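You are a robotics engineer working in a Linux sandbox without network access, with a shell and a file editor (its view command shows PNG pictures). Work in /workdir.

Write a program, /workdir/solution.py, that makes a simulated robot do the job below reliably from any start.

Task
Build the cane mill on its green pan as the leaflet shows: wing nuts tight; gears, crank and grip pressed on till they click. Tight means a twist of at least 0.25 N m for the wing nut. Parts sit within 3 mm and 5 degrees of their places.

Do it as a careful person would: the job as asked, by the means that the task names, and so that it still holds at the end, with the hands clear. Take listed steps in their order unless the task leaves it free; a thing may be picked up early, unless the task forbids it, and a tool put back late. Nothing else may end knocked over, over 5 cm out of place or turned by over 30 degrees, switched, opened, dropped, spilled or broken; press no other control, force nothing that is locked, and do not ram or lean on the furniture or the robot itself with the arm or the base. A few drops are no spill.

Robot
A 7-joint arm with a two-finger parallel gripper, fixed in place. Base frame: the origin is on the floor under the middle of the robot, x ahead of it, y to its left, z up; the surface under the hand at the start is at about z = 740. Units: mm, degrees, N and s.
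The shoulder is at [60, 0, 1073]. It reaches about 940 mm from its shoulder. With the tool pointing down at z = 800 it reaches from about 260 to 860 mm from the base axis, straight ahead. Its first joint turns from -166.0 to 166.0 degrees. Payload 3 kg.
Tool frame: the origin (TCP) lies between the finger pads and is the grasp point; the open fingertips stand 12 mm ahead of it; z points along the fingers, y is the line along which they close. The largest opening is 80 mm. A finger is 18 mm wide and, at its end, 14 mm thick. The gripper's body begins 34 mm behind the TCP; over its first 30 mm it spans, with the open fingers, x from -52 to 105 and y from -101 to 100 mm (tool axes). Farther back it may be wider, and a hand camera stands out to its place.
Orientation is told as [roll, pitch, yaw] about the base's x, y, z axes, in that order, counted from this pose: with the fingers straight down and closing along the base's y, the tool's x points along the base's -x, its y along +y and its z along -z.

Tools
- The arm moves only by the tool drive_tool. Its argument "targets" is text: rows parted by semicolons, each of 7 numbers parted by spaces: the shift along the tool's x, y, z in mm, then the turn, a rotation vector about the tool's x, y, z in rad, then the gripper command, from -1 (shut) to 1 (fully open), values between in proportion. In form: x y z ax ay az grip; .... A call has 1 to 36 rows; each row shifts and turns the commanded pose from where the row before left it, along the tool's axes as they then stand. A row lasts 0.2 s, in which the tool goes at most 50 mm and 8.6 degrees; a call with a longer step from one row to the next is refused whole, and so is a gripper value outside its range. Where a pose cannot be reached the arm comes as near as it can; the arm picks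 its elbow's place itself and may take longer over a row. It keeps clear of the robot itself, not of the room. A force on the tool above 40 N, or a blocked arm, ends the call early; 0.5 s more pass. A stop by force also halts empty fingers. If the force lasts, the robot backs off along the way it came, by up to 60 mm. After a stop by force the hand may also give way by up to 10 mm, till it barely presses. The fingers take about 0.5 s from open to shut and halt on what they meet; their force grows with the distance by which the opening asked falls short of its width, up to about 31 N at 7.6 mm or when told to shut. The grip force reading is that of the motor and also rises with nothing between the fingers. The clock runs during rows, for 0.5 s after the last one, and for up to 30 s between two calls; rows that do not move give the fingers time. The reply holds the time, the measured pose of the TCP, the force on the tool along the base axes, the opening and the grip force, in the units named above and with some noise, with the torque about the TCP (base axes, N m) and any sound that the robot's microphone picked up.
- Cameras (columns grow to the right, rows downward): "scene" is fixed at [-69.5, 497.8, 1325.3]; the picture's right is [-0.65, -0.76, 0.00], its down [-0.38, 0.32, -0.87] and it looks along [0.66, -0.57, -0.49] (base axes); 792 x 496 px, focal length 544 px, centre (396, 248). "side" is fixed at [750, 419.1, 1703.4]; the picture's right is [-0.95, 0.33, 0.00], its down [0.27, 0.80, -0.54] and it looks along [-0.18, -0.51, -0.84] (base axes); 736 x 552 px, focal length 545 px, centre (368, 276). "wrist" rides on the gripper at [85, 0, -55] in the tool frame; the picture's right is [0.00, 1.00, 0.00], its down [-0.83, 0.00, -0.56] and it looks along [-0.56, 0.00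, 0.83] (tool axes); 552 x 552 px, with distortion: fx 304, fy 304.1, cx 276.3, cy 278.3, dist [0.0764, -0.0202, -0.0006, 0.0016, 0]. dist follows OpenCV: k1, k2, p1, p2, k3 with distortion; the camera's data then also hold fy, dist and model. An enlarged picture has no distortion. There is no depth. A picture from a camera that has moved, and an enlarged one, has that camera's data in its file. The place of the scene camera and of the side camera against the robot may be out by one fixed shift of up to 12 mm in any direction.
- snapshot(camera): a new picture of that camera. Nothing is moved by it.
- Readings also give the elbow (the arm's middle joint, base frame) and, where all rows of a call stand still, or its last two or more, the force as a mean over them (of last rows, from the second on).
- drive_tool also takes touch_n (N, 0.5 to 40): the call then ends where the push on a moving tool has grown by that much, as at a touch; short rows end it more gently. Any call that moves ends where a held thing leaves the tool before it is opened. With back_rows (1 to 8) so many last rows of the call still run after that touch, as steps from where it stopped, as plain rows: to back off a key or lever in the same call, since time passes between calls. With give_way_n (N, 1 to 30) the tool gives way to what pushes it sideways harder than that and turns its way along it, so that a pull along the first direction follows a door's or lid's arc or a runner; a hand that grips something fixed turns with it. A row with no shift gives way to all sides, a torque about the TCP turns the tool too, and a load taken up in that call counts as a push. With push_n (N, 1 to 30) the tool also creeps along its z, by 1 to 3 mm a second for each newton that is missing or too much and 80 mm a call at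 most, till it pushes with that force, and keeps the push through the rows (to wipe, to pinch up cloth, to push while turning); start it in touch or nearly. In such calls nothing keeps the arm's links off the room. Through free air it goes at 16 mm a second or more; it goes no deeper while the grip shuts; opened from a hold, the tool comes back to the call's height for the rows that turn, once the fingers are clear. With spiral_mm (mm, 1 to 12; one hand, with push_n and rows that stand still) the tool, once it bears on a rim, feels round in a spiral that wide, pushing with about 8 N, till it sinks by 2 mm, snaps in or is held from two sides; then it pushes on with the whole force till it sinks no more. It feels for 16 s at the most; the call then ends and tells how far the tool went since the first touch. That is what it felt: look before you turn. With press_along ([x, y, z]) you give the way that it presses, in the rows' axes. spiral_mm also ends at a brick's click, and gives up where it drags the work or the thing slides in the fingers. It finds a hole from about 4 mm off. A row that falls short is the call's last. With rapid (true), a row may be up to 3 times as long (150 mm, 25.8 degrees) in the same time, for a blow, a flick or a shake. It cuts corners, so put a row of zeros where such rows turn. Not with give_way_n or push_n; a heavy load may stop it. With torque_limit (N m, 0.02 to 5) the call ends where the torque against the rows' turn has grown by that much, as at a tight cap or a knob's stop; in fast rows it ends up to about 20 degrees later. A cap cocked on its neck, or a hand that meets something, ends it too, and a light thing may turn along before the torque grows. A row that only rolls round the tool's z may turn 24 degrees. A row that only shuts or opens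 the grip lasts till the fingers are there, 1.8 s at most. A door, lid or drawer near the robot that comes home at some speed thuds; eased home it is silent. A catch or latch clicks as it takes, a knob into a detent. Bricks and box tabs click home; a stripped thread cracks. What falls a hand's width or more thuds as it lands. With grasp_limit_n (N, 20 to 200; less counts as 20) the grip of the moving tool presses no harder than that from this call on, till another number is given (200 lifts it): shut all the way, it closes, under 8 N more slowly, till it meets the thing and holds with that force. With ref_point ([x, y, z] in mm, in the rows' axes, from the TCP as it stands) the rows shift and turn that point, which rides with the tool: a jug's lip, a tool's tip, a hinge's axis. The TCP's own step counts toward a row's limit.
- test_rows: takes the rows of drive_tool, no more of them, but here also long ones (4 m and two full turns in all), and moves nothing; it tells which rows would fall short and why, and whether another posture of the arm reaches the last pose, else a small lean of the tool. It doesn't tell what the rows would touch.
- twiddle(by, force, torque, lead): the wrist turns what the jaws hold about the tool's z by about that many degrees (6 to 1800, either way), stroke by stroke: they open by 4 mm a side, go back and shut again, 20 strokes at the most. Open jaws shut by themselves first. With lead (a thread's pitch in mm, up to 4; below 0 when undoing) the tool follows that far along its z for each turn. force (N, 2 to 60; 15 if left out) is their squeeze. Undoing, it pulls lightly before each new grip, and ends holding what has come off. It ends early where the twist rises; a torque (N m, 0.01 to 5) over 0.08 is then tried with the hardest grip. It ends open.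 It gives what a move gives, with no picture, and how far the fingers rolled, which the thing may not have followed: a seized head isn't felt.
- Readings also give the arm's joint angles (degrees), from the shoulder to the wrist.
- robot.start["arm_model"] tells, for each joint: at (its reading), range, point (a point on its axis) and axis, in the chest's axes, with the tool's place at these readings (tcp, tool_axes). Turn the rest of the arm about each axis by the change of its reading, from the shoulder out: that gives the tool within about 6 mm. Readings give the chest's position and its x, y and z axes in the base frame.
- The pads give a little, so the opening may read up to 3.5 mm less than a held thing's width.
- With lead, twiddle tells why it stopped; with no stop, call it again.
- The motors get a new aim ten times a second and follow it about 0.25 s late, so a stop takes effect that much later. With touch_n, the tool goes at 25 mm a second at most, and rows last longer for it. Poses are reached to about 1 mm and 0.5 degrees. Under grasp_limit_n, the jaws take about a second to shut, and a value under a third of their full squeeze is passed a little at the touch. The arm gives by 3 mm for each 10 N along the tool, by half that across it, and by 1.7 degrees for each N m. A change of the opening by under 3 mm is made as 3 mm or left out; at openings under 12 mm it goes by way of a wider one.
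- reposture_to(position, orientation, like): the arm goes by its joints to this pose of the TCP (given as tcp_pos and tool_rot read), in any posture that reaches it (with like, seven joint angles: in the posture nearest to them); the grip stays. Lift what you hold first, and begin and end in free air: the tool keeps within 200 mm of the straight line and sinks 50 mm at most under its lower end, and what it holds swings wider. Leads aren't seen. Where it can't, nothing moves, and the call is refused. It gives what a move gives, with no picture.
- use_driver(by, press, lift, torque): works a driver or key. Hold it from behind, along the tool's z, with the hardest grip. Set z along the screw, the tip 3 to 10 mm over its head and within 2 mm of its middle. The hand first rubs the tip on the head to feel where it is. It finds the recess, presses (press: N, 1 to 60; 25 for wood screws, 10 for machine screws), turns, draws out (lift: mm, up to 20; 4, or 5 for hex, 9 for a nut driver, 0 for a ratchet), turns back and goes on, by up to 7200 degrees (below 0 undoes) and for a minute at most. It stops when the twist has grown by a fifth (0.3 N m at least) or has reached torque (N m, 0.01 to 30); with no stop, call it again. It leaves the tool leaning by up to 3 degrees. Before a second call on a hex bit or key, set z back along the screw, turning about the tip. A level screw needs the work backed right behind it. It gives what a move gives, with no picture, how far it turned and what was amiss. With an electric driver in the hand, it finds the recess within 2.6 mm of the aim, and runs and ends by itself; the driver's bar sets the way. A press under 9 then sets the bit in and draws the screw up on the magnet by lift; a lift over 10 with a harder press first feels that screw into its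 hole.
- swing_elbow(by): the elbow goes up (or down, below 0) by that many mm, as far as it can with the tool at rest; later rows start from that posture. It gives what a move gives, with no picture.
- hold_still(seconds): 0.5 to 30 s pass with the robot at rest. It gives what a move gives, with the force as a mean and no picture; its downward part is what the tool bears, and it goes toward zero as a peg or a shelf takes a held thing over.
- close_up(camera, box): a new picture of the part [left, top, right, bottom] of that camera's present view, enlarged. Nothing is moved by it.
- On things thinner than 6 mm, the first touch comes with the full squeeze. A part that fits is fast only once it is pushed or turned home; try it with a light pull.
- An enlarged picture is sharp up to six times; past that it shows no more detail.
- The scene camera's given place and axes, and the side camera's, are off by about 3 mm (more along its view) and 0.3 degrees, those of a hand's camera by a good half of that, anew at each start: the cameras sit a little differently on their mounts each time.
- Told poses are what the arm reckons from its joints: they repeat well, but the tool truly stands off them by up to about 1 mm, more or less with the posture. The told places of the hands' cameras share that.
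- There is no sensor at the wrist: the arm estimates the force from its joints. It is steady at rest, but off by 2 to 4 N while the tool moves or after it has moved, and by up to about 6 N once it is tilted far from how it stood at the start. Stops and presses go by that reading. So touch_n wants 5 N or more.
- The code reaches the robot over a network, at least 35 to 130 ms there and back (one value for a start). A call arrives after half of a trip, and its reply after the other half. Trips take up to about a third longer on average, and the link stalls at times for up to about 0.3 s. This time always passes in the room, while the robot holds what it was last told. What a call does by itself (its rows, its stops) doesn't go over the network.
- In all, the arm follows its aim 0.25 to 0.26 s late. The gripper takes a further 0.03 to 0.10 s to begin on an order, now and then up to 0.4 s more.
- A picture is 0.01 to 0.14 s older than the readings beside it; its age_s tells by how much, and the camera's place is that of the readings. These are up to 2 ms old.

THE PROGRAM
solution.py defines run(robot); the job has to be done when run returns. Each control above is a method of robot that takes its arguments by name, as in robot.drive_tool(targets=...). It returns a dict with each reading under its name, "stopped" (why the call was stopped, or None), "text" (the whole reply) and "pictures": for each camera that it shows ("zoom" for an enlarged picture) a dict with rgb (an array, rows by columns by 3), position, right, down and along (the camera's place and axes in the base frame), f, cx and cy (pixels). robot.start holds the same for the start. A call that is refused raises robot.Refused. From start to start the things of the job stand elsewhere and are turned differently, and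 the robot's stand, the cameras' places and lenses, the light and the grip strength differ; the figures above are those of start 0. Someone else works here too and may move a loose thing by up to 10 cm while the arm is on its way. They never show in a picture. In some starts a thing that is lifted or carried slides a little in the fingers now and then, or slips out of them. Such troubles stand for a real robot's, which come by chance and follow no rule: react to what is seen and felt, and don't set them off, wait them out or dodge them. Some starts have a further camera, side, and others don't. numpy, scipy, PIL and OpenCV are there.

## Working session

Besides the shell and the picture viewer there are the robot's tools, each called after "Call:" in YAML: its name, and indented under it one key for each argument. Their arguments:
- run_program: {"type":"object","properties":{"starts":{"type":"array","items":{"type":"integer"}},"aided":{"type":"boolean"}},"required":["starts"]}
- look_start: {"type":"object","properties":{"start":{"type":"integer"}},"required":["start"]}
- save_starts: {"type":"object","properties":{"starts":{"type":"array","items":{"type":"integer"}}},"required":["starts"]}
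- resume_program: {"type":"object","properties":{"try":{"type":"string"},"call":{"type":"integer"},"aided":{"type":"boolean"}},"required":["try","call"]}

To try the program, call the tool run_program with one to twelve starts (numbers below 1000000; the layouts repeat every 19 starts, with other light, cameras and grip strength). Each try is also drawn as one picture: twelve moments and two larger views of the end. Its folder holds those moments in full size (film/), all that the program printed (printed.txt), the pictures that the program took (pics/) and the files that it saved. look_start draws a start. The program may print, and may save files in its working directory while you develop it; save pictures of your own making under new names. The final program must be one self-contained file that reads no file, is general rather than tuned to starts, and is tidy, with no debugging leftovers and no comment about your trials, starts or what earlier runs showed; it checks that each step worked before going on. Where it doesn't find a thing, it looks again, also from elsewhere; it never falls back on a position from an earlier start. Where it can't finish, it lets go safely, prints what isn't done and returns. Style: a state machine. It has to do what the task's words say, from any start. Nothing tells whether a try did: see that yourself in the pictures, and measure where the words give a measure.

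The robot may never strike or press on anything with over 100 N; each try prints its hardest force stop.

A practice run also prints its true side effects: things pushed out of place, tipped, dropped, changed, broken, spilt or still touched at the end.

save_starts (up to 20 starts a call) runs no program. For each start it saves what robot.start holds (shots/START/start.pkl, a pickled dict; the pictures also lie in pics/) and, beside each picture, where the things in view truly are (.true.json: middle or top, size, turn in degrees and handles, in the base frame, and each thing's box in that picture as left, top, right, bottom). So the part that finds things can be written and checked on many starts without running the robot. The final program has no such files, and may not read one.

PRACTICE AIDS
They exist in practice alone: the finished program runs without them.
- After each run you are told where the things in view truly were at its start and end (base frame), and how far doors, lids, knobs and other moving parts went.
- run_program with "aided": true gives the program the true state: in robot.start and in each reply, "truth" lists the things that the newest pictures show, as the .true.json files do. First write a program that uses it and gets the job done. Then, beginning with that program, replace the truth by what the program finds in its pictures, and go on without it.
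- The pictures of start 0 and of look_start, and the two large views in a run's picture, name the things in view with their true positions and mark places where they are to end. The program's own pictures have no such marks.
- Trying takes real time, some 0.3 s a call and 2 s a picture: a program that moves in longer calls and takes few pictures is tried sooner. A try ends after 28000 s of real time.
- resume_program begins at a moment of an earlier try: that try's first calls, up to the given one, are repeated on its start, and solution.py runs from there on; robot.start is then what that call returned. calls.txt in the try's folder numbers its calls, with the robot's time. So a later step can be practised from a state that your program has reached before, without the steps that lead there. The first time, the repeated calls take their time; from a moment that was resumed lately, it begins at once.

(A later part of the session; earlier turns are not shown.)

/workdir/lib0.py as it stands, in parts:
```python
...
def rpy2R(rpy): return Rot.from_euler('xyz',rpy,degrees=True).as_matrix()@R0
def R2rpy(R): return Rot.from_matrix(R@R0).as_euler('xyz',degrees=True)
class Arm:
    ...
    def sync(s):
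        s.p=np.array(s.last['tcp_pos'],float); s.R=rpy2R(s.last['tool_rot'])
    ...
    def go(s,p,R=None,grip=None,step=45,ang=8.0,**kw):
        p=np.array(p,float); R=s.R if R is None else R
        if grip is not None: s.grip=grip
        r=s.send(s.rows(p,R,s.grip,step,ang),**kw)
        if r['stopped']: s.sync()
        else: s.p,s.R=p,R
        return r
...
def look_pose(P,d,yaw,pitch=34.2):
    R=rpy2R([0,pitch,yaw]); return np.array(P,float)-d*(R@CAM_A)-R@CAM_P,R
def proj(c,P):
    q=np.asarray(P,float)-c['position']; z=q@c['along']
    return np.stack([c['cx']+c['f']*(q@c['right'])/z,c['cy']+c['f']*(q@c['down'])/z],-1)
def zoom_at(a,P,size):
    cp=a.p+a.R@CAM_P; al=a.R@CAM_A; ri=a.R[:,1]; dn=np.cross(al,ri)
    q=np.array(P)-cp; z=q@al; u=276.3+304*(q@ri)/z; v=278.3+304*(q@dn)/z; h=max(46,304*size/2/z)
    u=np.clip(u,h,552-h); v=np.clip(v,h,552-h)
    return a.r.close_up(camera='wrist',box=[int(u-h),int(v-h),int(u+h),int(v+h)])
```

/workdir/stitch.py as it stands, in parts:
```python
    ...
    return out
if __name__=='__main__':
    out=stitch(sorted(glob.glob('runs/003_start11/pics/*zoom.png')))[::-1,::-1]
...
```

View /workdir/tmp/a.png

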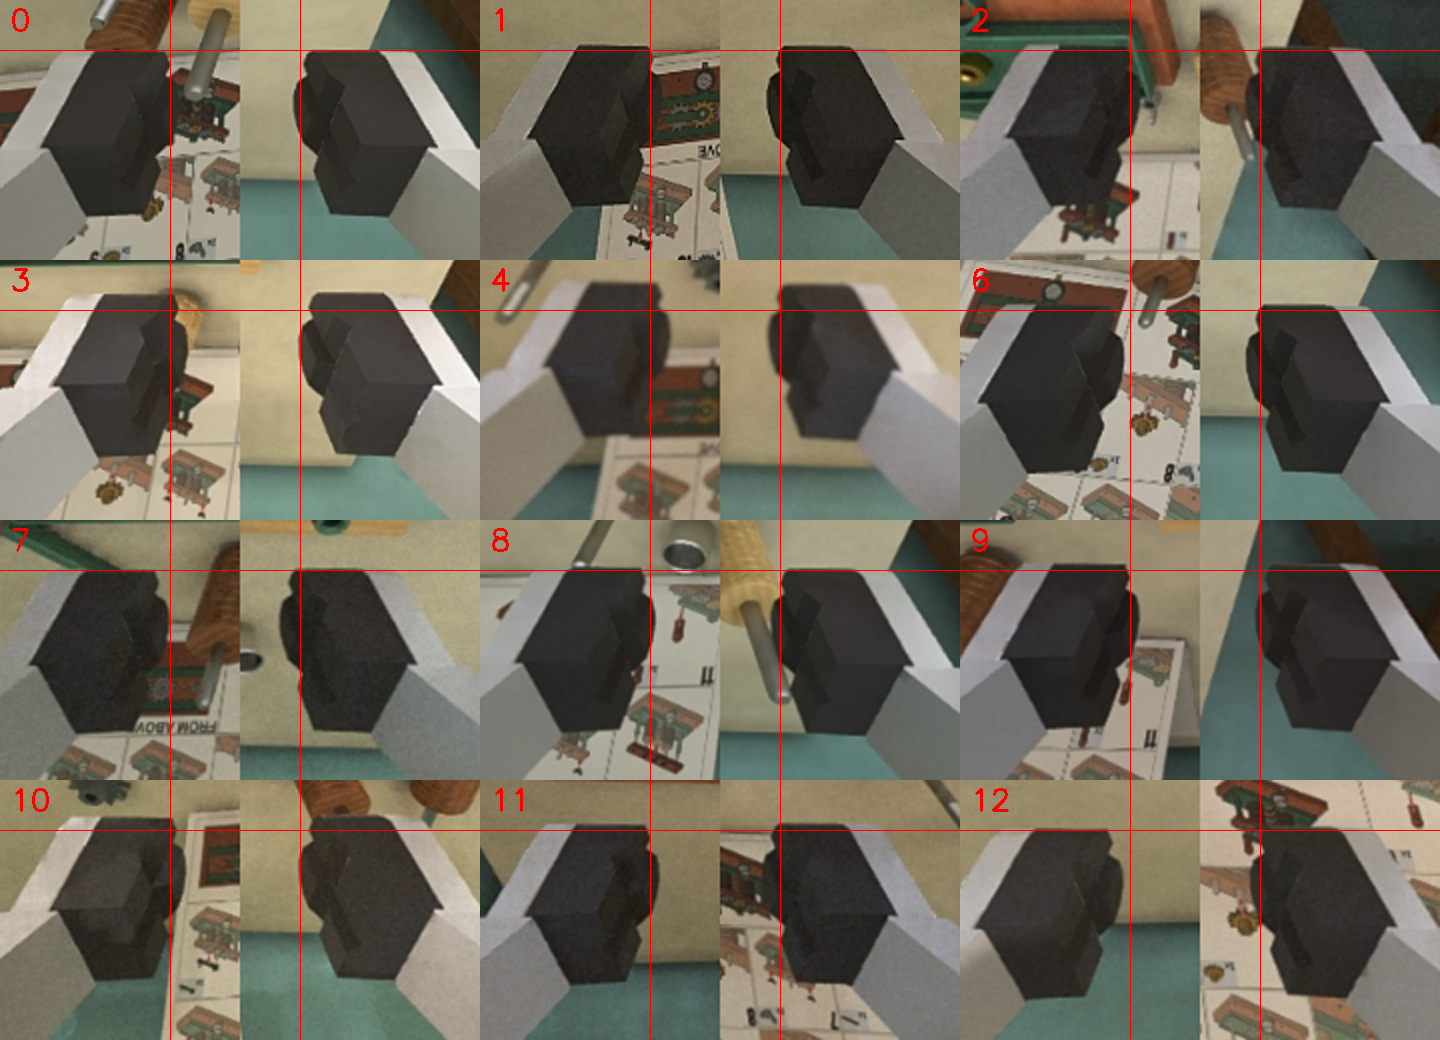

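Call:
run_program:
  starts: [15]
  aided: true

```text
start 15: the program ran to its end; ended at 57 s after 40 calls; force stops 0; side effects: none; picture: runs/004_start15/film.png
truly, at the start (base frame, mm): side roller middle [846.0, 211.0, 810.0], turned -157.0 degrees; side roller middle [729.0, 60.0, 810.0], turned -12.0 degrees; drive roller middle [411.0, 124.0, 822.0], turned -108.0 degrees; spacer sleeve middle [500.0, 275.0, 796.0], turned -84.0 degrees; spacer sleeve middle [509.0, 196.0, 796.0], turned -84.0 degrees; mill bridge middle [716.0, -413.0, 750.0], turned -80.0 degrees; juice strainer middle [348.0, -95.0, 756.0], turned 100.0 degrees; wing nut middle [768.0, 129.0, 751.0], turned -176.0 degrees; wing nut middle [686.0, -25.0, 751.0], turned -112.0 degrees; brass gear middle [405.0, -273.0, 754.0], turned 54.0 degrees; steel gear middle [449.0, -448.0, 752.0], turned -55.0 degrees; steel gear middle [584.0, -492.0, 752.0], turned 149.0 degrees; mill crank middle [589.0, -339.0, 752.0], turned 107.0 degrees; crank grip middle [400.0, -559.0, 754.0], turned 155.0 degrees
truly, at the end (base frame, mm): side roller middle [846.0, 211.0, 810.0], turned -157.0 degrees; side roller middle [729.0, 60.0, 810.0], turned -12.0 degrees; drive roller middle [411.0, 124.0, 822.0], turned -108.0 degrees; spacer sleeve middle [500.0, 275.0, 796.0], turned -84.0 degrees; spacer sleeve middle [509.0, 196.0, 796.0], turned -84.0 degrees; mill bridge middle [716.0, -413.0, 750.0], turned -80.0 degrees; juice strainer middle [348.0, -95.0, 756.0], turned 100.0 degrees; wing nut middle [768.0, 129.0, 751.0], turned -176.0 degrees; wing nut middle [686.0, -25.0, 751.0], turned -112.0 degrees; brass gear middle [405.0, -273.0, 754.0], turned 54.0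 degrees; steel gear middle [449.0, -448.0, 752.0], turned -55.0 degrees; steel gear middle [584.0, -492.0, 752.0], turned 149.0 degrees; mill crank middle [589.0, -339.0, 752.0], turned 107.0 degrees; crank grip middle [400.0, -559.0, 754.0], turned 155.0 degrees
, 752.0], 'size': [63.0, 63.0, 25.0], 'yaw': 149.0, 'tilt': 0, 'foot_top_z': [740.0, 765.0]}, {'name': 'mill crank', 'centre': [589.0, -339.0, 752.0], 'size': [137.0, 30.0, 42.0], 'yaw': 107.0, 'tilt': 90, 'foot_top_z': [734.0, 771.0]}, {'name': 'crank grip', 'centre': [400.0, -559.0, 754.0], 'size': [30.0, 30.0, 58.0], 'yaw': 155.0, 'tilt': 88, 'foot_top_z': [738.0, 770.0]}]
side roller 3.0 None [ 883.97562862  220.47146293 1045.90283211] [730.4, 122.0, 1072.0] 1.4057552814483643
side roller 5.1 None [682.56879856 170.23879019 979.73735401] [682.0, 169.9, 980.7] 2.71433162689209
drive roller 7.2 None [ 448.47069934  135.30502851 1057.90283211] [447.7, 135.6, 1057.0] 3.7888290882110596
drive roller 10.2 None [310.1284212  258.89313703 991.73735401] [309.7, 258.7, 991.7] 5.194104909896851
spacer sleeve 13.4 None [ 534.29416584  293.86179121 1031.90283211] [534.7, 294.1, 1030.7] 6.456310987472534
spacer sleeve 15.4 None [352.41227254 193.8267499  965.73735401] [352.9, 193.1, 965.6] 7.531924247741699
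mill bridge 19.6 None [ 749.9031661  -432.55587654  985.90283211] [680.0, -318.4, 980.8] 9.061930179595947
mill bridge 22.3 None [ 533.73710541 -307.86791136  950.        ] [533.4, -308.7, 950.4] 10.279040575027466
juice strainer 24.7 None [ 385.75733276 -105.30731785  991.90283211] [385.3, -105.6, 992.4] 11.442506313323975
juice strainer 27.5 None [ 231.31063553 -259.99521672  950.        ] [231.0, -259.3, 949.5] 12.83212685585022
wing nut 31.6 None [806.59823613 135.48329748 986.90283211] [740.5, 88.2, 981.6] 14.463122367858887
wing nut 34.1 None [561.8642695   94.37563902 950.        ] [560.7, 95.0, 950.2] 15.65458369255066
brass gear 36.7 None [ 437.45419053 -294.87652843  989.90283211] [438.1, -295.4, 992.1] 16.703235387802124
brass gear 39.8 None [ 239.29867407 -393.46468663  950.        ] [239.3, -393.8, 949.7] 17.996281147003174
steel gear 42.8 None [ 476.70624917 -475.6445426   987.90283211] [476.7, -475.6, 987.8] 19.226320028305054
steel gear 44.9 None [ 302.01526148 -301.3426217   950.        ] [302.6, -300.6, 952.2] 20.41932964324951
mill crank 48.2 None [ 622.92170648 -358.52369864  987.90283211] [617.7, -357.8, 985.6] 21.9277286529541
mill crank 51.5 None [ 409.04156802 -235.42460366  950.        ] [410.4, -236.1, 950.4] 23.27008557319641
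crank grip 54.3 None [ 422.77597234 -590.82942134  989.90283211] [421.3, -570.0, 987.7] 24.546332836151123
crank grip 57.1 None [ 280.78513237 -392.39722249  950.        ] [280.5, -392.0, 950.6] 25.760914087295532
```

```bash
cd /workdir; cat > mont.py <<'EOF'
import cv2,sys,glob,numpy as np
def mont(files,cols=4,size=400,out='tmp/a.png',gain=1.0):
    ims=[]
    for f in files:
        im=cv2.imread(f) if isinstance(f,str) else f
        h,w=im.shape[:2]; s=size/max(h,w)
        im=cv2.resize(im,(int(round(w*s)),int(round(h*s))),interpolation=cv2.INTER_AREA if s<1 else cv2.INTER_CUBIC)
        im=np.clip(im*gain,0,255).astype(np.uint8)
        if isinstance(f,str): cv2.putText(im,f.split('/')[-1][:-4],(4,16),0,.5,(0,0,255),1)
        ims.append(im)
    H=max(i.shape[0] for i in ims); W=max(i.shape[1] for i in ims)
    ims=[cv2.copyMakeBorder(i,0,H-i.shape[0],0,W-i.shape[1],0) for i in ims]
    while len(ims)%cols: ims.append(np.zeros_like(ims[0]))
    cv2.imwrite(out,np.vstack([np.hstack(ims[k:k+cols]) for k in range(0,len(ims),cols)]))
if __name__=='__main__':
    mont(sys.argv[3:],int(sys.argv[1]),int(sys.argv[2]))
EOF
python3 mont.py 5 330 runs/004_start15/pics/*zoom.png
```

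```text
(no output)
```

View /workdir/tmp/a.png

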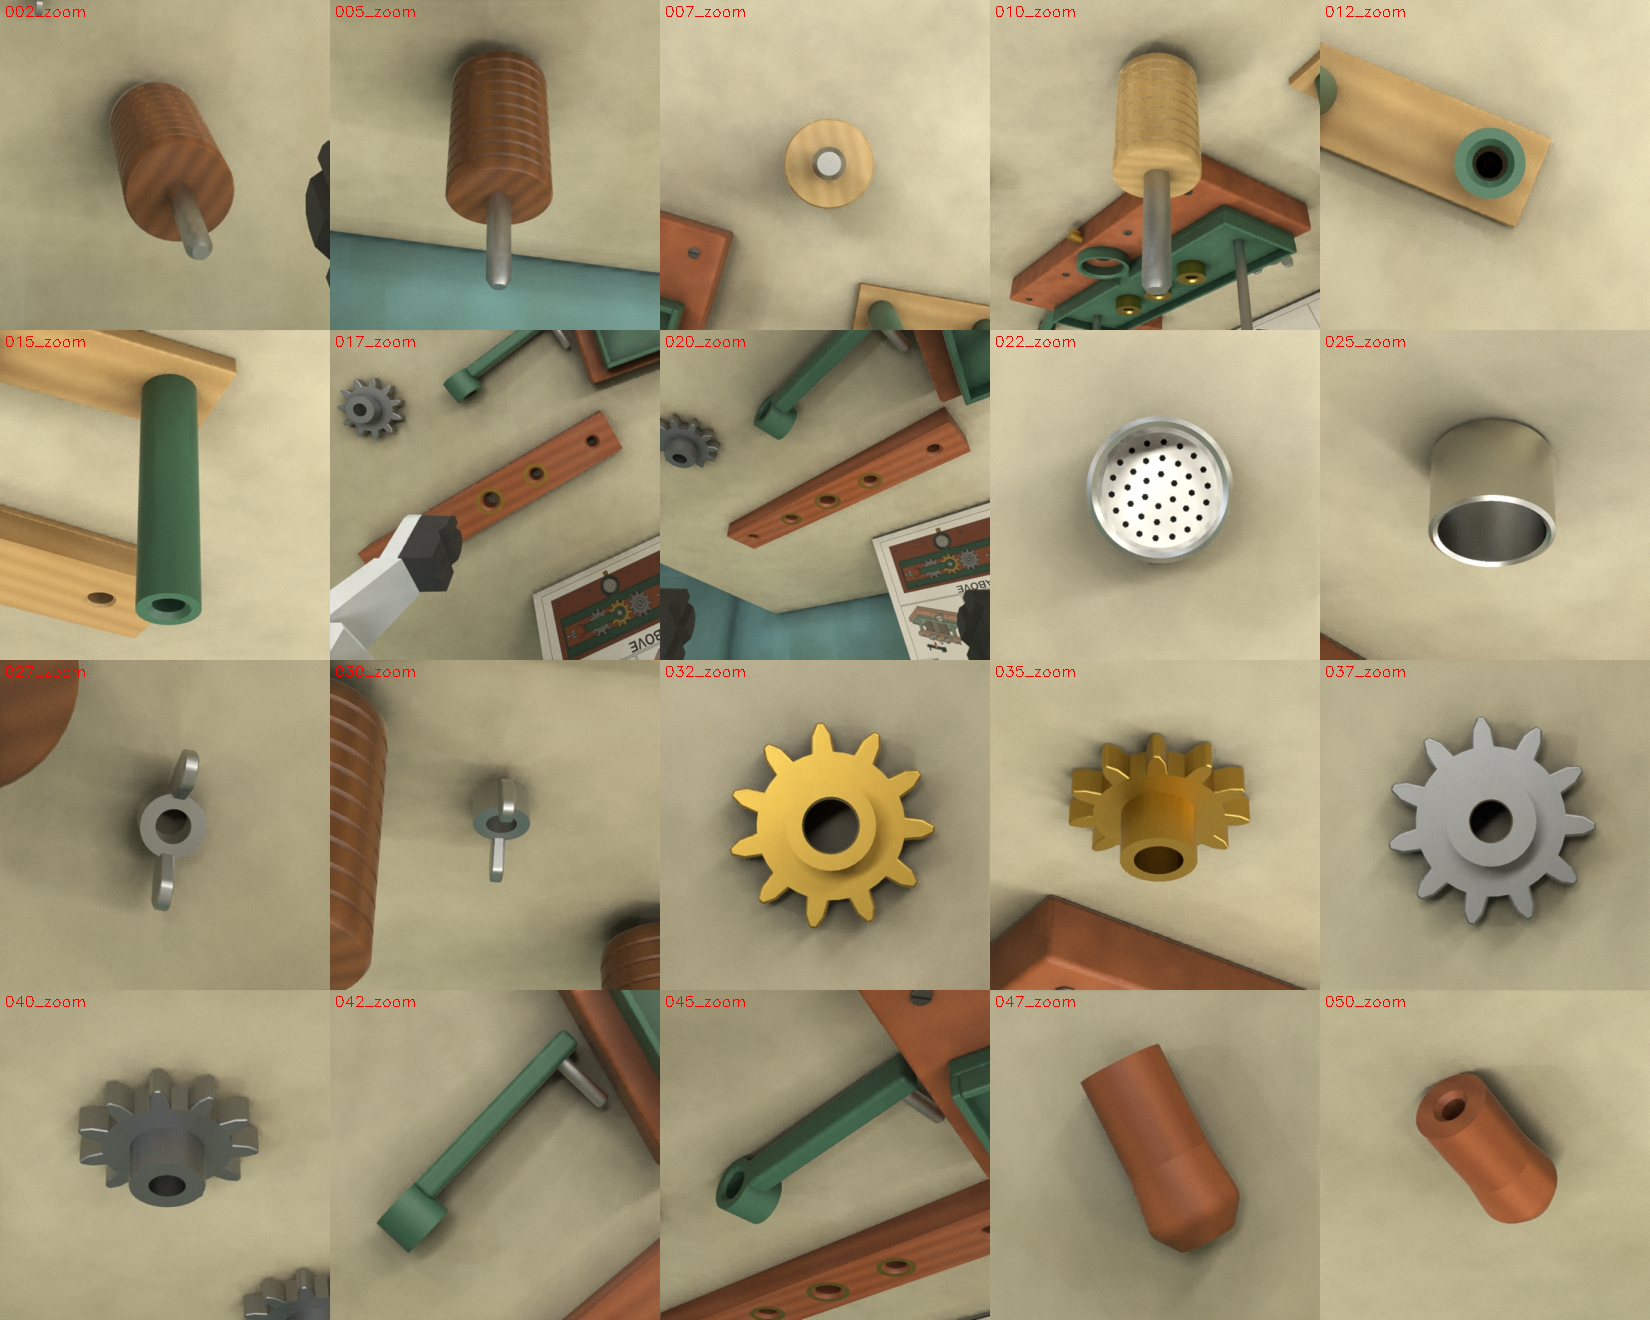

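```bash
cd /workdir; cat lib0.py > solution.py; cat >> solution.py <<'EOF'
import cv2,time,pickle
def run(robot):
    a=Arm(robot)
    sc=robot.start['pictures']['scene']
    out=[]
    def keep(tag,r): out.append((tag,{k:v for k,v in r.items()})); print(tag,r['tcp_pos'],r['tool_rot'],r['joint angles'])
    def sz(P,size,tag):
        u,v=proj(sc,P); z=(np.array(P)-sc['position'])@sc['along']; h=sc['f']*size/2/z
        keep(tag,robot.close_up(camera='scene',box=[int(max(0,u-h*1.6)),int(max(0,v-h)),int(min(792,u+h*1.6)),int(min(496,v+h))]))
    P=sc['position']+520*sc['along']-40*sc['down']
    al=(P-sc['position'])/np.linalg.norm(P-sc['position']); dn=np.cross(al,sc['right']); dn/=np.linalg.norm(dn); ri=np.cross(dn,al)
    print(P)
    for tag,R in (('side',np.column_stack([ri,-al,dn])),('front',np.column_stack([-al,-ri,dn])),('obl',np.column_stack([ri,-al,dn])@Rot.from_rotvec([0,0,-0.7]).as_matrix())):
        print(np.linalg.det(R), R2rpy(R))
        r=a.go(P,R); r=robot.hold_still(seconds=0.5); a.sync()
        sz(P-70*dn,300,tag)
        sz(P-20*dn,110,tag+'z')
    r=a.go([420,0,1150],rpy2R([0,0,0]))
    B=np.array([600,-20,790.])
    for yaw,pitch in ((0,25),(0,-15),(90,10),(-70,10),(180,0)):
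        p,R=look_pose(B,360,yaw,pitch)
        a.go(p,R); robot.hold_still(seconds=0.5); a.sync()
        keep('base',zoom_at(a,B,420))
        keep('basez',zoom_at(a,B,200))
    pickle.dump(out,open('out.pkl','wb'))
EOF
```

```text
(no output)
```

Call:
run_program:
  starts: [0]

```text
start 0: the program crashed; ended at 3 s after 3 calls; force stops 0; side effects: none; picture: runs/005_start0/film.png
truly, at the start (base frame, mm): side roller middle [791.0, 204.0, 810.0], turned -142.0 degrees; side roller middle [760.0, -29.0, 810.0], turned -33.0 degrees; drive roller middle [717.0, 63.0, 822.0], turned 119.0 degrees; spacer sleeve middle [606.0, 293.0, 796.0], turned -78.0 degrees; spacer sleeve middle [622.0, 215.0, 796.0], turned -78.0 degrees; mill bridge middle [701.0, -474.0, 750.0], turned -97.0 degrees; juice strainer middle [443.0, 120.0, 756.0], turned -113.0 degrees; wing nut middle [404.0, 269.0, 751.0], turned -48.0 degrees; wing nut middle [464.0, -109.0, 751.0], turned -134.0 degrees; brass gear middle [420.0, -386.0, 754.0], turned -168.0 degrees; steel gear middle [412.0, -490.0, 752.0], turned 95.0 degrees; steel gear middle [558.0, -641.0, 752.0], turned -70.0 degrees; mill crank middle [480.0, -239.0, 752.0], turned 108.0 degrees; crank grip middle [596.0, -458.0, 754.0], turned -101.0 degrees; peg board middle [614.0, 254.0, 754.0], turned -78.0 degrees
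truly, at the end (base frame, mm): side roller middle [791.0, 204.0, 810.0], turned -142.0 degrees; side roller middle [760.0, -29.0, 810.0], turned -33.0 degrees; drive roller middle [717.0, 63.0, 822.0], turned 119.0 degrees; spacer sleeve middle [606.0, 293.0, 796.0], turned -78.0 degrees; spacer sleeve middle [622.0, 215.0, 796.0], turned -78.0 degrees; mill bridge middle [701.0, -474.0, 750.0], turned -97.0 degrees; juice strainer middle [443.0, 120.0, 756.0], turned -113.0 degrees; wing nut middle [404.0, 269.0, 751.0], turned -48.0 degrees; wing nut middle [464.0, -109.0, 751.0], turned -134.0 degrees; brass gear middle [420.0, -386.0, 754.0], turned -168.0 degrees; steel gear middle [412.0, -490.0, 752.0], turned 95.0 degrees; steel gear middle [558.0, -641.0, 752.0], turned -70.0 degrees; mill crank middle [480.0, -239.0, 752.0], turned 108.0 degrees; crank grip middle [596.0, -458.0, 754.0], turned -101.0 degrees
[ 288.916  190.832 1103.2  ]
0.9999999999999999 [ 2.52039593e+01 -3.46743366e-04  4.94211933e+01]
Traceback (most recent call last):
  File "solution.py", line 60, in run
    sz(P-70*dn,300,tag)
    ~~^^^^^^^^^^^^^^^^^
  File "solution.py", line 53, in sz
    keep(tag,robot.close_up(camera='scene',box=[int(max(0,u-h*1.6)),int(max(0,v-h)),int(min(792,u+h*1.6)),int(min(496,v+h))]))
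    ~~~~^^^^^^^^^^^^^^^^^^^^^^^^^^^^^^^^^^^^^^^^^^^^^^^^^^^^^^^^^^^^^^^^^^^^^^^^^^^^^^^^^^^^^^^^^^^^^^^^^^^^^^^^^^^^^^^^^^^^^^
  File "solution.py", line 50, in keep
    def keep(tag,r): out.append((tag,{k:v for k,v in r.items()})); print(tag,r['tcp_pos'],r['tool_rot'],r['joint angles'])
                                                                             ~^^^^^^^^^^^
KeyError: 'tcp_pos'
```

```bash
cd /workdir; python3 - <<'EOF'
s=open('solution.py').read()
s=s.replace("def keep(tag,r): out.append((tag,{k:v for k,v in r.items()})); print(tag,r['tcp_pos'],r['tool_rot'],r['joint angles'])","def keep(tag,r): out.append((tag,r['pictures']['zoom'],a.last)); print(tag,list(r.keys()),a.last['tcp_pos'],a.last['tool_rot'],a.last['joint angles'])")
s=s.replace("r=robot.hold_still(seconds=0.5); a.sync()","a.last=robot.hold_still(seconds=0.5); a.sync()").replace("a.go(p,R); robot.hold_still(seconds=0.5)","a.go(p,R); print(a.last['tcp_pos'],p); a.last=robot.hold_still(seconds=0.5)")
open('solution.py','w').write(s)
EOF
```

```text
(no output)
```

Call:
run_program:
  starts: [0]

```text
start 0: the program ran to its end; ended at 36 s after 33 calls; force stops 0; side effects: none; picture: runs/006_start0/film.png
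truly, at the start (base frame, mm): side roller middle [791.0, 204.0, 810.0], turned -142.0 degrees; side roller middle [760.0, -29.0, 810.0], turned -33.0 degrees; drive roller middle [717.0, 63.0, 822.0], turned 119.0 degrees; spacer sleeve middle [606.0, 293.0, 796.0], turned -78.0 degrees; spacer sleeve middle [622.0, 215.0, 796.0], turned -78.0 degrees; mill bridge middle [701.0, -474.0, 750.0], turned -97.0 degrees; juice strainer middle [443.0, 120.0, 756.0], turned -113.0 degrees; wing nut middle [404.0, 269.0, 751.0], turned -48.0 degrees; wing nut middle [464.0, -109.0, 751.0], turned -134.0 degrees; brass gear middle [420.0, -386.0, 754.0], turned -168.0 degrees; steel gear middle [412.0, -490.0, 752.0], turned 95.0 degrees; steel gear middle [558.0, -641.0, 752.0], turned -70.0 degrees; mill crank middle [480.0, -239.0, 752.0], turned 108.0 degrees; crank grip middle [596.0, -458.0, 754.0], turned -101.0 degrees; peg board middle [614.0, 254.0, 754.0], turned -78.0 degrees
truly, at the end (base frame, mm): side roller middle [791.0, 204.0, 810.0], turned -142.0 degrees; side roller middle [760.0, -29.0, 810.0], turned -33.0 degrees; drive roller middle [717.0, 63.0, 822.0], turned 119.0 degrees; spacer sleeve middle [606.0, 293.0, 796.0], turned -78.0 degrees; spacer sleeve middle [622.0, 215.0, 796.0], turned -78.0 degrees; mill bridge middle [701.0, -474.0, 750.0], turned -97.0 degrees; juice strainer middle [443.0, 120.0, 756.0], turned -113.0 degrees; wing nut middle [404.0, 269.0, 751.0], turned -48.0 degrees; wing nut middle [464.0, -109.0, 751.0], turned -134.0 degrees; brass gear middle [420.0, -386.0, 754.0], turned -168.0 degrees; steel gear middle [412.0, -490.0, 752.0], turned 95.0 degrees; steel gear middle [558.0, -641.0, 752.0], turned -70.0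 degrees; mill crank middle [480.0, -239.0, 752.0], turned 108.0 degrees; crank grip middle [596.0, -458.0, 754.0], turned -101.0 degrees; cane mill leaflet middle [972.0, -31.0, 873.0], turned -83.0 degrees; roller rack middle [695.0, 230.0, 749.0], turned -90.0 degrees
] [22.3, -42.0, 2.4, 151.9, 24.6, 82.4, 58.5]
0.9999999999999997 [ 19.79723617 -15.92265412  86.73229773]
obl ['stopped', 'text', '1.56 times; it has an f, cx and cy of its own', 'pictures'] [289.2, 190.9, 1103.0] [19.8, -16.0, 86.6] [52.9, -46.4, -23.3, 153.1, 8.2, 76.5, -54.6]
oblz ['stopped', 'text', '4.28 times; it has an f, cx and cy of its own', 'pictures'] [289.2, 190.9, 1103.0] [19.8, -16.0, 86.6] [52.9, -46.4, -23.3, 153.1, 8.2, 76.5, -54.6]
[596.5, -18.6, 1059.1] [ 596.11841848  -20.         1058.73919734]
base ['stopped', 'text', '1.59 times; it has an f, cx and cy of its own', 'pictures'] [596.1, -19.1, 1058.2] [0.3, 24.9, 0.1] [14.7, 15.1, -18.4, 98.8, 3.2, 91.8, -4.8]
basez ['stopped', 'text', '3.27 times; it has an f, cx and cy of its own', 'pictures'] [596.1, -19.1, 1058.2] [0.3, 24.9, 0.1] [14.7, 15.1, -18.4, 98.8, 3.2, 91.8, -4.8]
[424.9, -20.7, 993.9] [424.28430976 -20.         993.37113627]
base ['stopped', 'text', '1.59 times; it has an f, cx and cy of its own', 'pictures'] [424.9, -20.8, 994.3] [-0.2, -14.8, 0.1] [10.3, -34.3, -16.9, 167.4, -16.0, 31.7, 7.6]
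basez ['stopped', 'text', '3.29 times; it has an f, cx and cy of its own', 'pictures'] [424.9, -20.8, 994.3] [-0.2, -14.8, 0.1] [10.3, -34.3, -16.9, 167.4, -16.0, 31.7, 7.6]
[599.8, -92.7, 1048.7] [ 600.          -93.30414227 1048.57750403]
base ['stopped', 'text', '1.59 times; it has an f, cx and cy of its own', 'pictures'] [599.9, -92.7, 1048.8] [-0.1, 10.0, 90.2] [28.2, 0.8, -35.4, 121.7, -11.3, 56.8, -91.2]
basez ['stopped', 'text', '3.28 times; it has an f, cx and cy of its own', 'pictures'] [599.9, -92.7, 1048.8] [-0.1, 10.0, 90.2] [28.2, 0.8, -35.4, 121.7, -11.3, 56.8, -91.2]
[575.4, 48.9, 1049.2] [ 574.92850675   48.88336157 1048.57750403]
base ['stopped', 'text', '1.59 times; it has an f, cx and cy of its own', 'pictures'] [575.5, 48.7, 1049.1] [-0.1, 10.0, -69.8] [31.5, -2.3, -28.8, 124.0, 9.5, 61.5, 67.8]
basez ['stopped', 'text', '3.28 times; it has an f, cx and cy of its own', 'pictures'] [575.5, 48.7, 1049.1] [-0.1, 10.0, -69.8] [31.5, -2.3, -28.8, 124.0, 9.5, 61.5, 67.8]
[688.7, -8.3, 1035.1] [ 717.092  -20.    1031.92 ]
base ['stopped', 'text', '1.54 times; it has an f, cx and cy of its own', 'pictures'] [689.1, -8.9, 1034.9] [-1.8, 1.6, -159.2] [59.6, 79.4, -103.2, 98.1, 79.7, 102.2, 118.6]
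basez ['stopped', 'text', '3.17 times; it has an f, cx and cy of its own', 'pictures'] [689.1, -8.9, 1034.9] [-1.8, 1.6, -159.2] [59.6, 79.4, -103.2, 98.1, 79.7, 102.2, 118.6]
```

```bash
cd /workdir; f=($(ls runs/006_start0/pics/*zoom.png)); python3 -c "
from mont import *
f=sorted(glob.glob('runs/006_start0/pics/*zoom.png'))
mont(f[:6],2,792,'tmp/a.png'); mont(f[6:],4,414,'tmp/b.png')"
```

```text
(no output)
```

View /workdir/tmp/a.png

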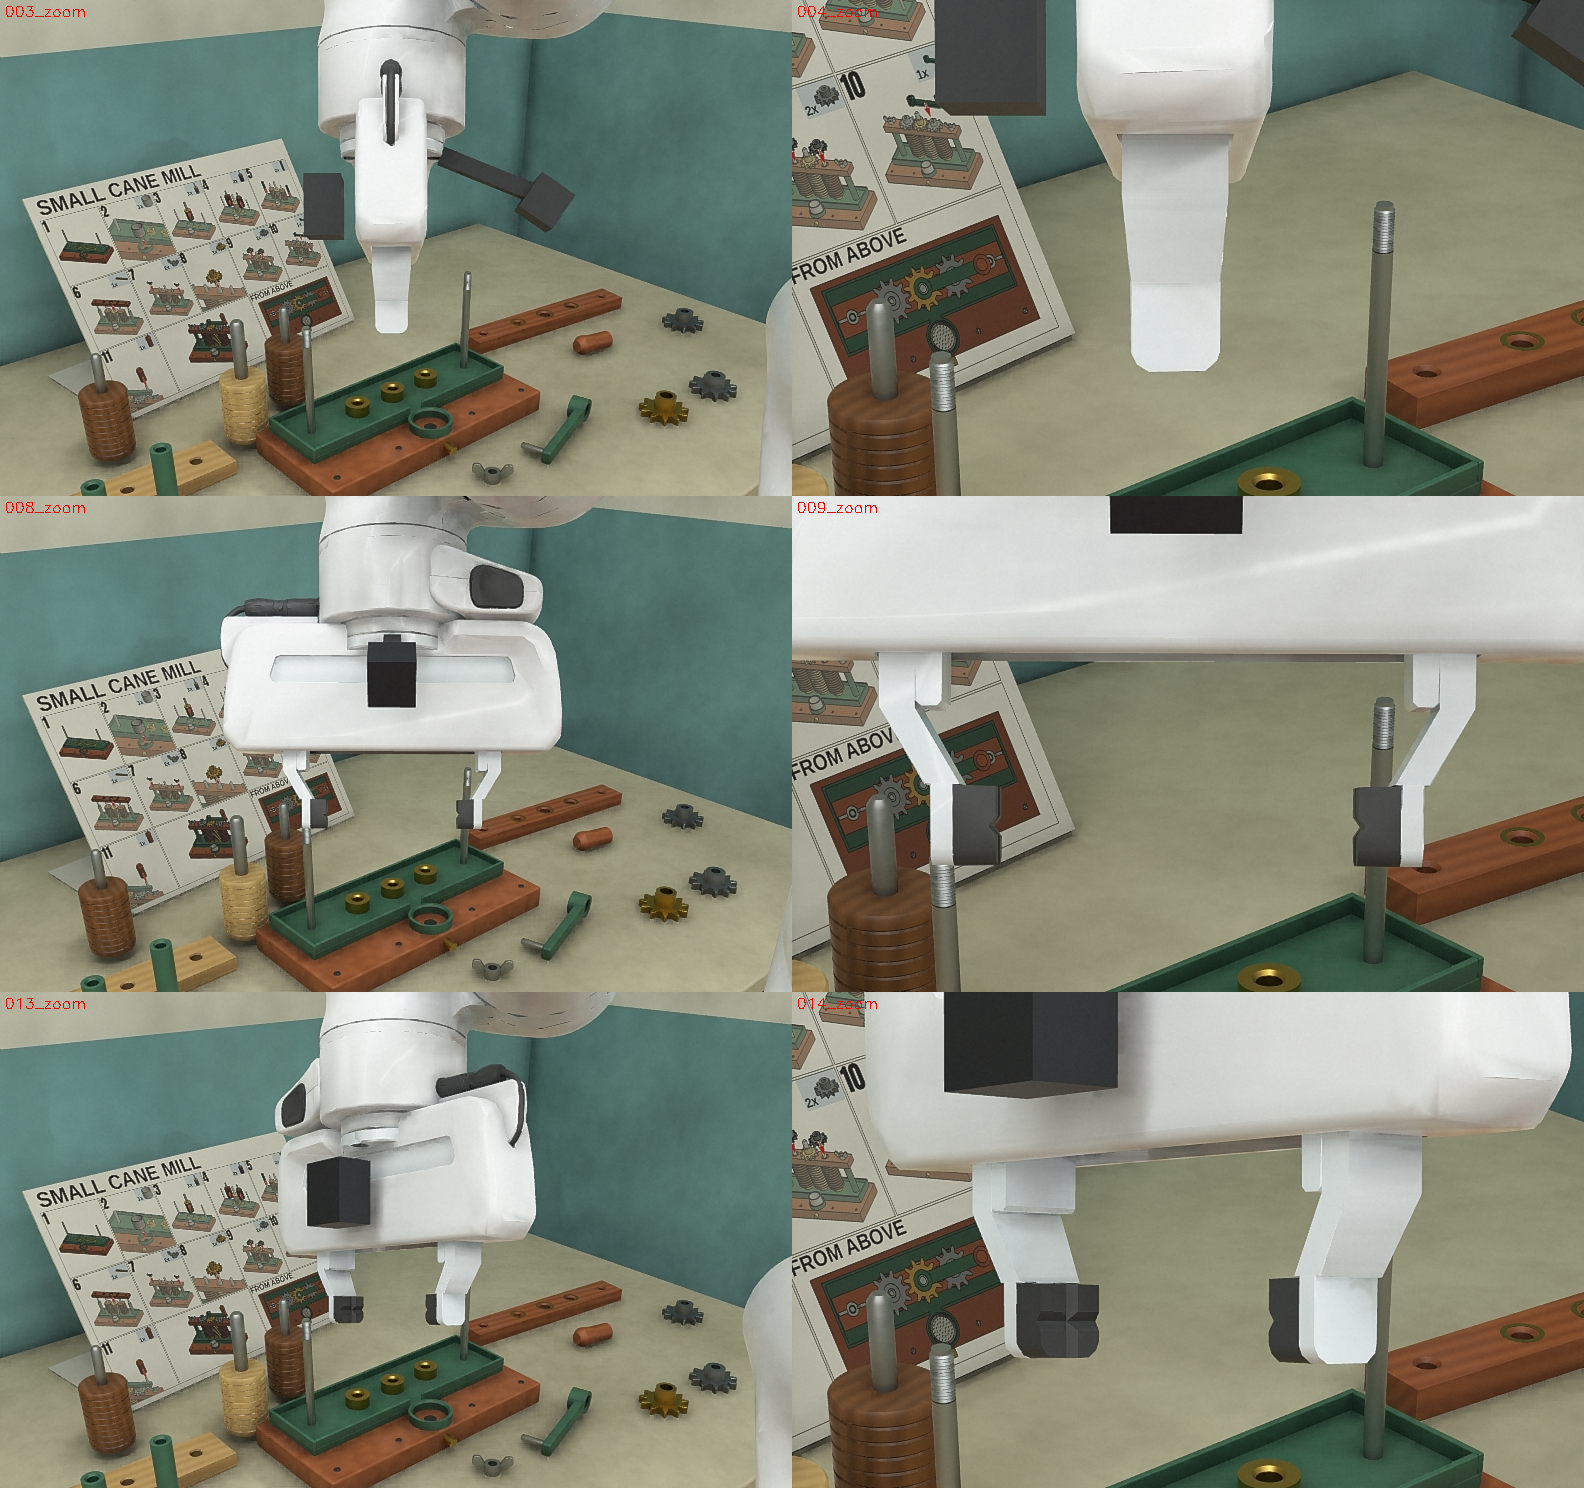

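View /workdir/tmp/b.png

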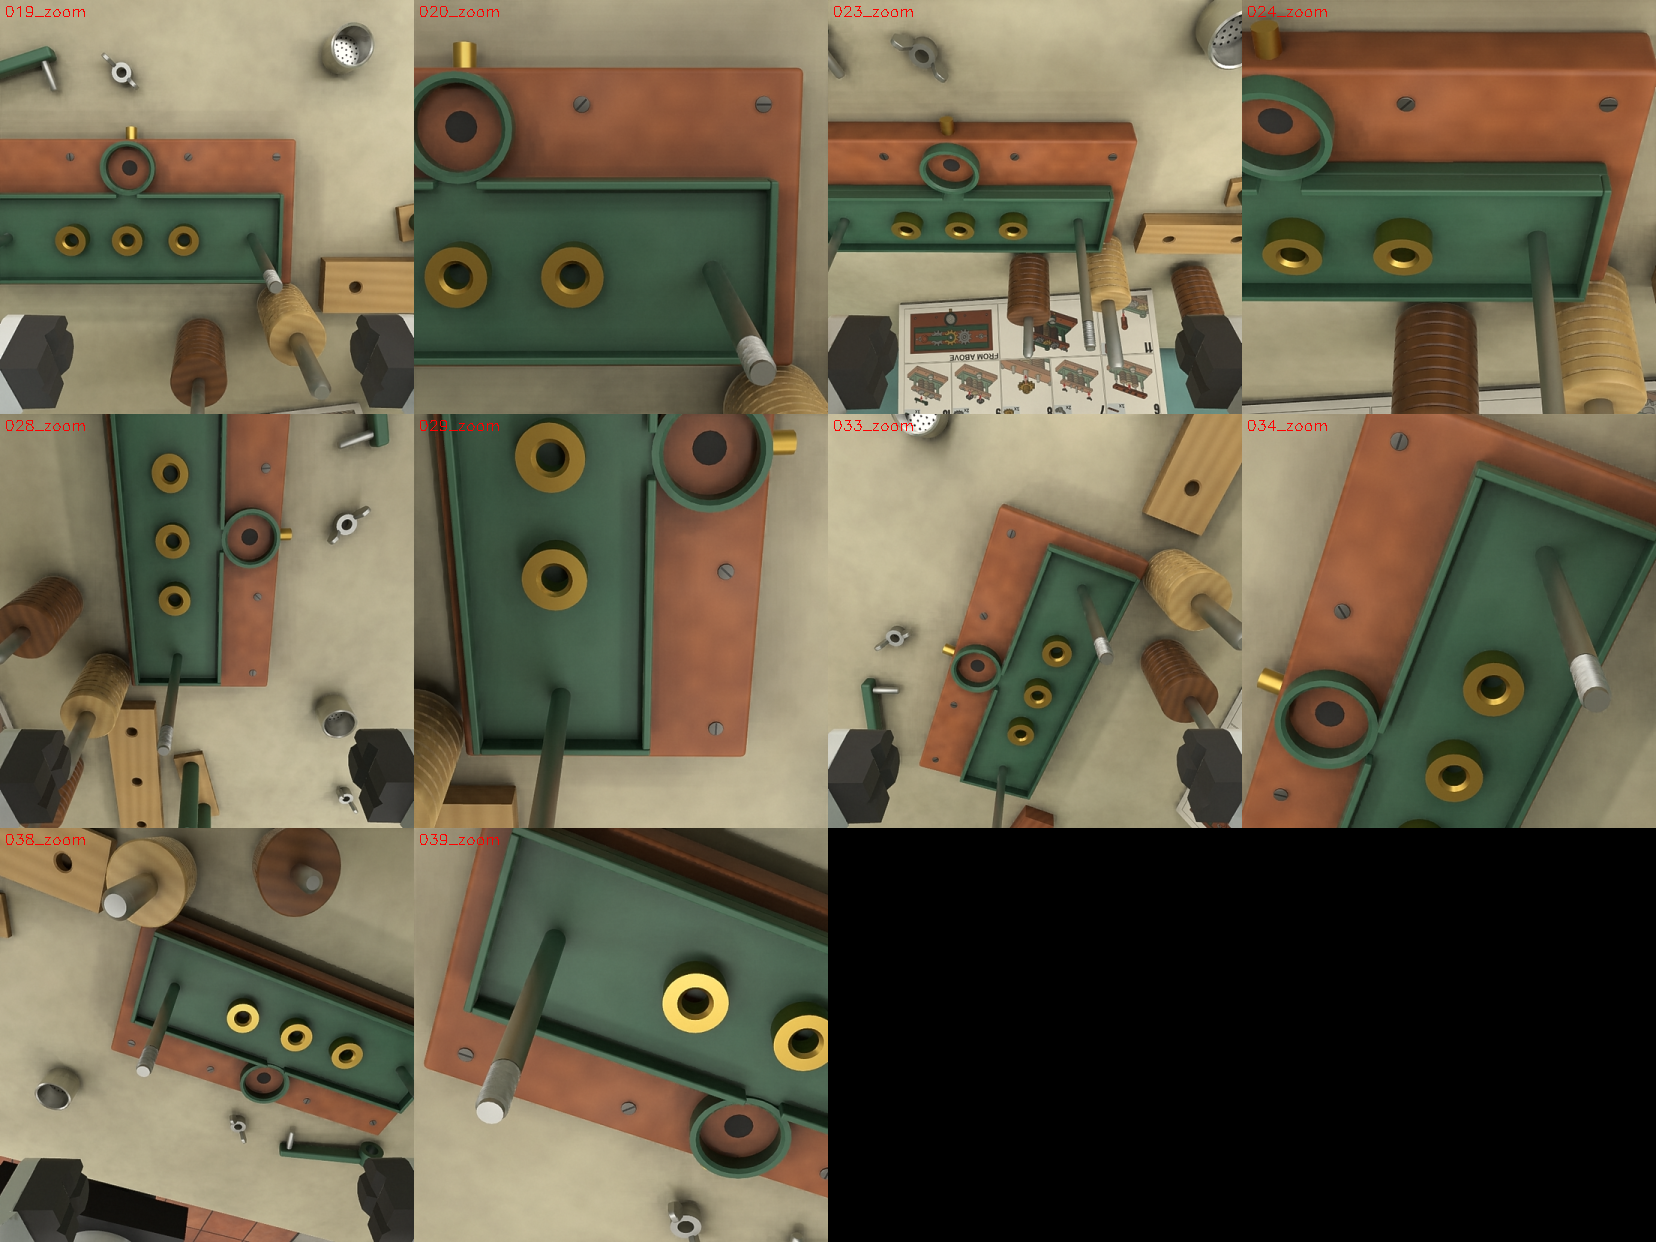

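```bash
cd /workdir; cat > /tmp/t.py <<'EOF'
import json,numpy as np
np.set_printoptions(precision=1,suppress=True)
off={20:(414,0),24:(1242,0),29:(414,414),34:(1242,414),39:(414,828)}
pk={'cb':{20:(456,278),24:(1292,256),29:(550,457),34:(1454,777)},
'lb':{20:(572,278),24:(1402,256),29:(554,579),34:(1493,689),39:(695,1002)},
'ring':{20:(458,128),29:(712,453),34:(1328,724)},
'drain':{20:(461,126),24:(1275,121),29:(709,448),34:(1329,713),39:(738,1126)},
'stop':{20:(762,373),34:(1596,698),39:(490,1112)},
'sfoot':{20:(712,268),24:(1537,236),29:(560,692),34:(1548,553),39:(554,936)},
'wood':{20:(802,69),29:(745,756),39:(425,1065)},
'pan':{20:(777,182),24:(1609,175),29:(650,754),34:(1477,477),39:(465,1012)}}
for k,d in pk.items():
    A=np.zeros((3,3));b=np.zeros(3)
    for i,(u,v) in d.items():
        c=json.load(open(f'runs/006_start0/pics/{i:03d}_zoom.json'))
        u=(u-off[i][0])/.75;v=(v-off[i][1])/.75
        r=np.array(c['along'])+np.array(c['right'])*(u-c['cx'])/c['f']+np.array(c['down'])*(v-c['cy'])/c['f']; r/=np.linalg.norm(r)
        M=np.eye(3)-np.outer(r,r);A+=M;b+=M@c['position']
    print(k,np.linalg.solve(A,b))
EOF
python3 /tmp/t.py
python3 -c "
from mont import *
d='runs/004_start15/pics/'
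mont([d+x+'_zoom.png' for x in ('042','045','047','027','030','032','005','010','012')],3,552)"
```

```text
cb [ 631.5 -100.8  795.1]
lb [631.4 -44.9 795.2]
ring [560.7 -99.9 784.1]
drain [ 560.1 -100.6  772.3]
stop [631.3  24.1 918.2]
sfoot [631.9  24.6 780.3]
wood [532.6  68.3 771.4]
pan [584.5  52.9 788.9]
```

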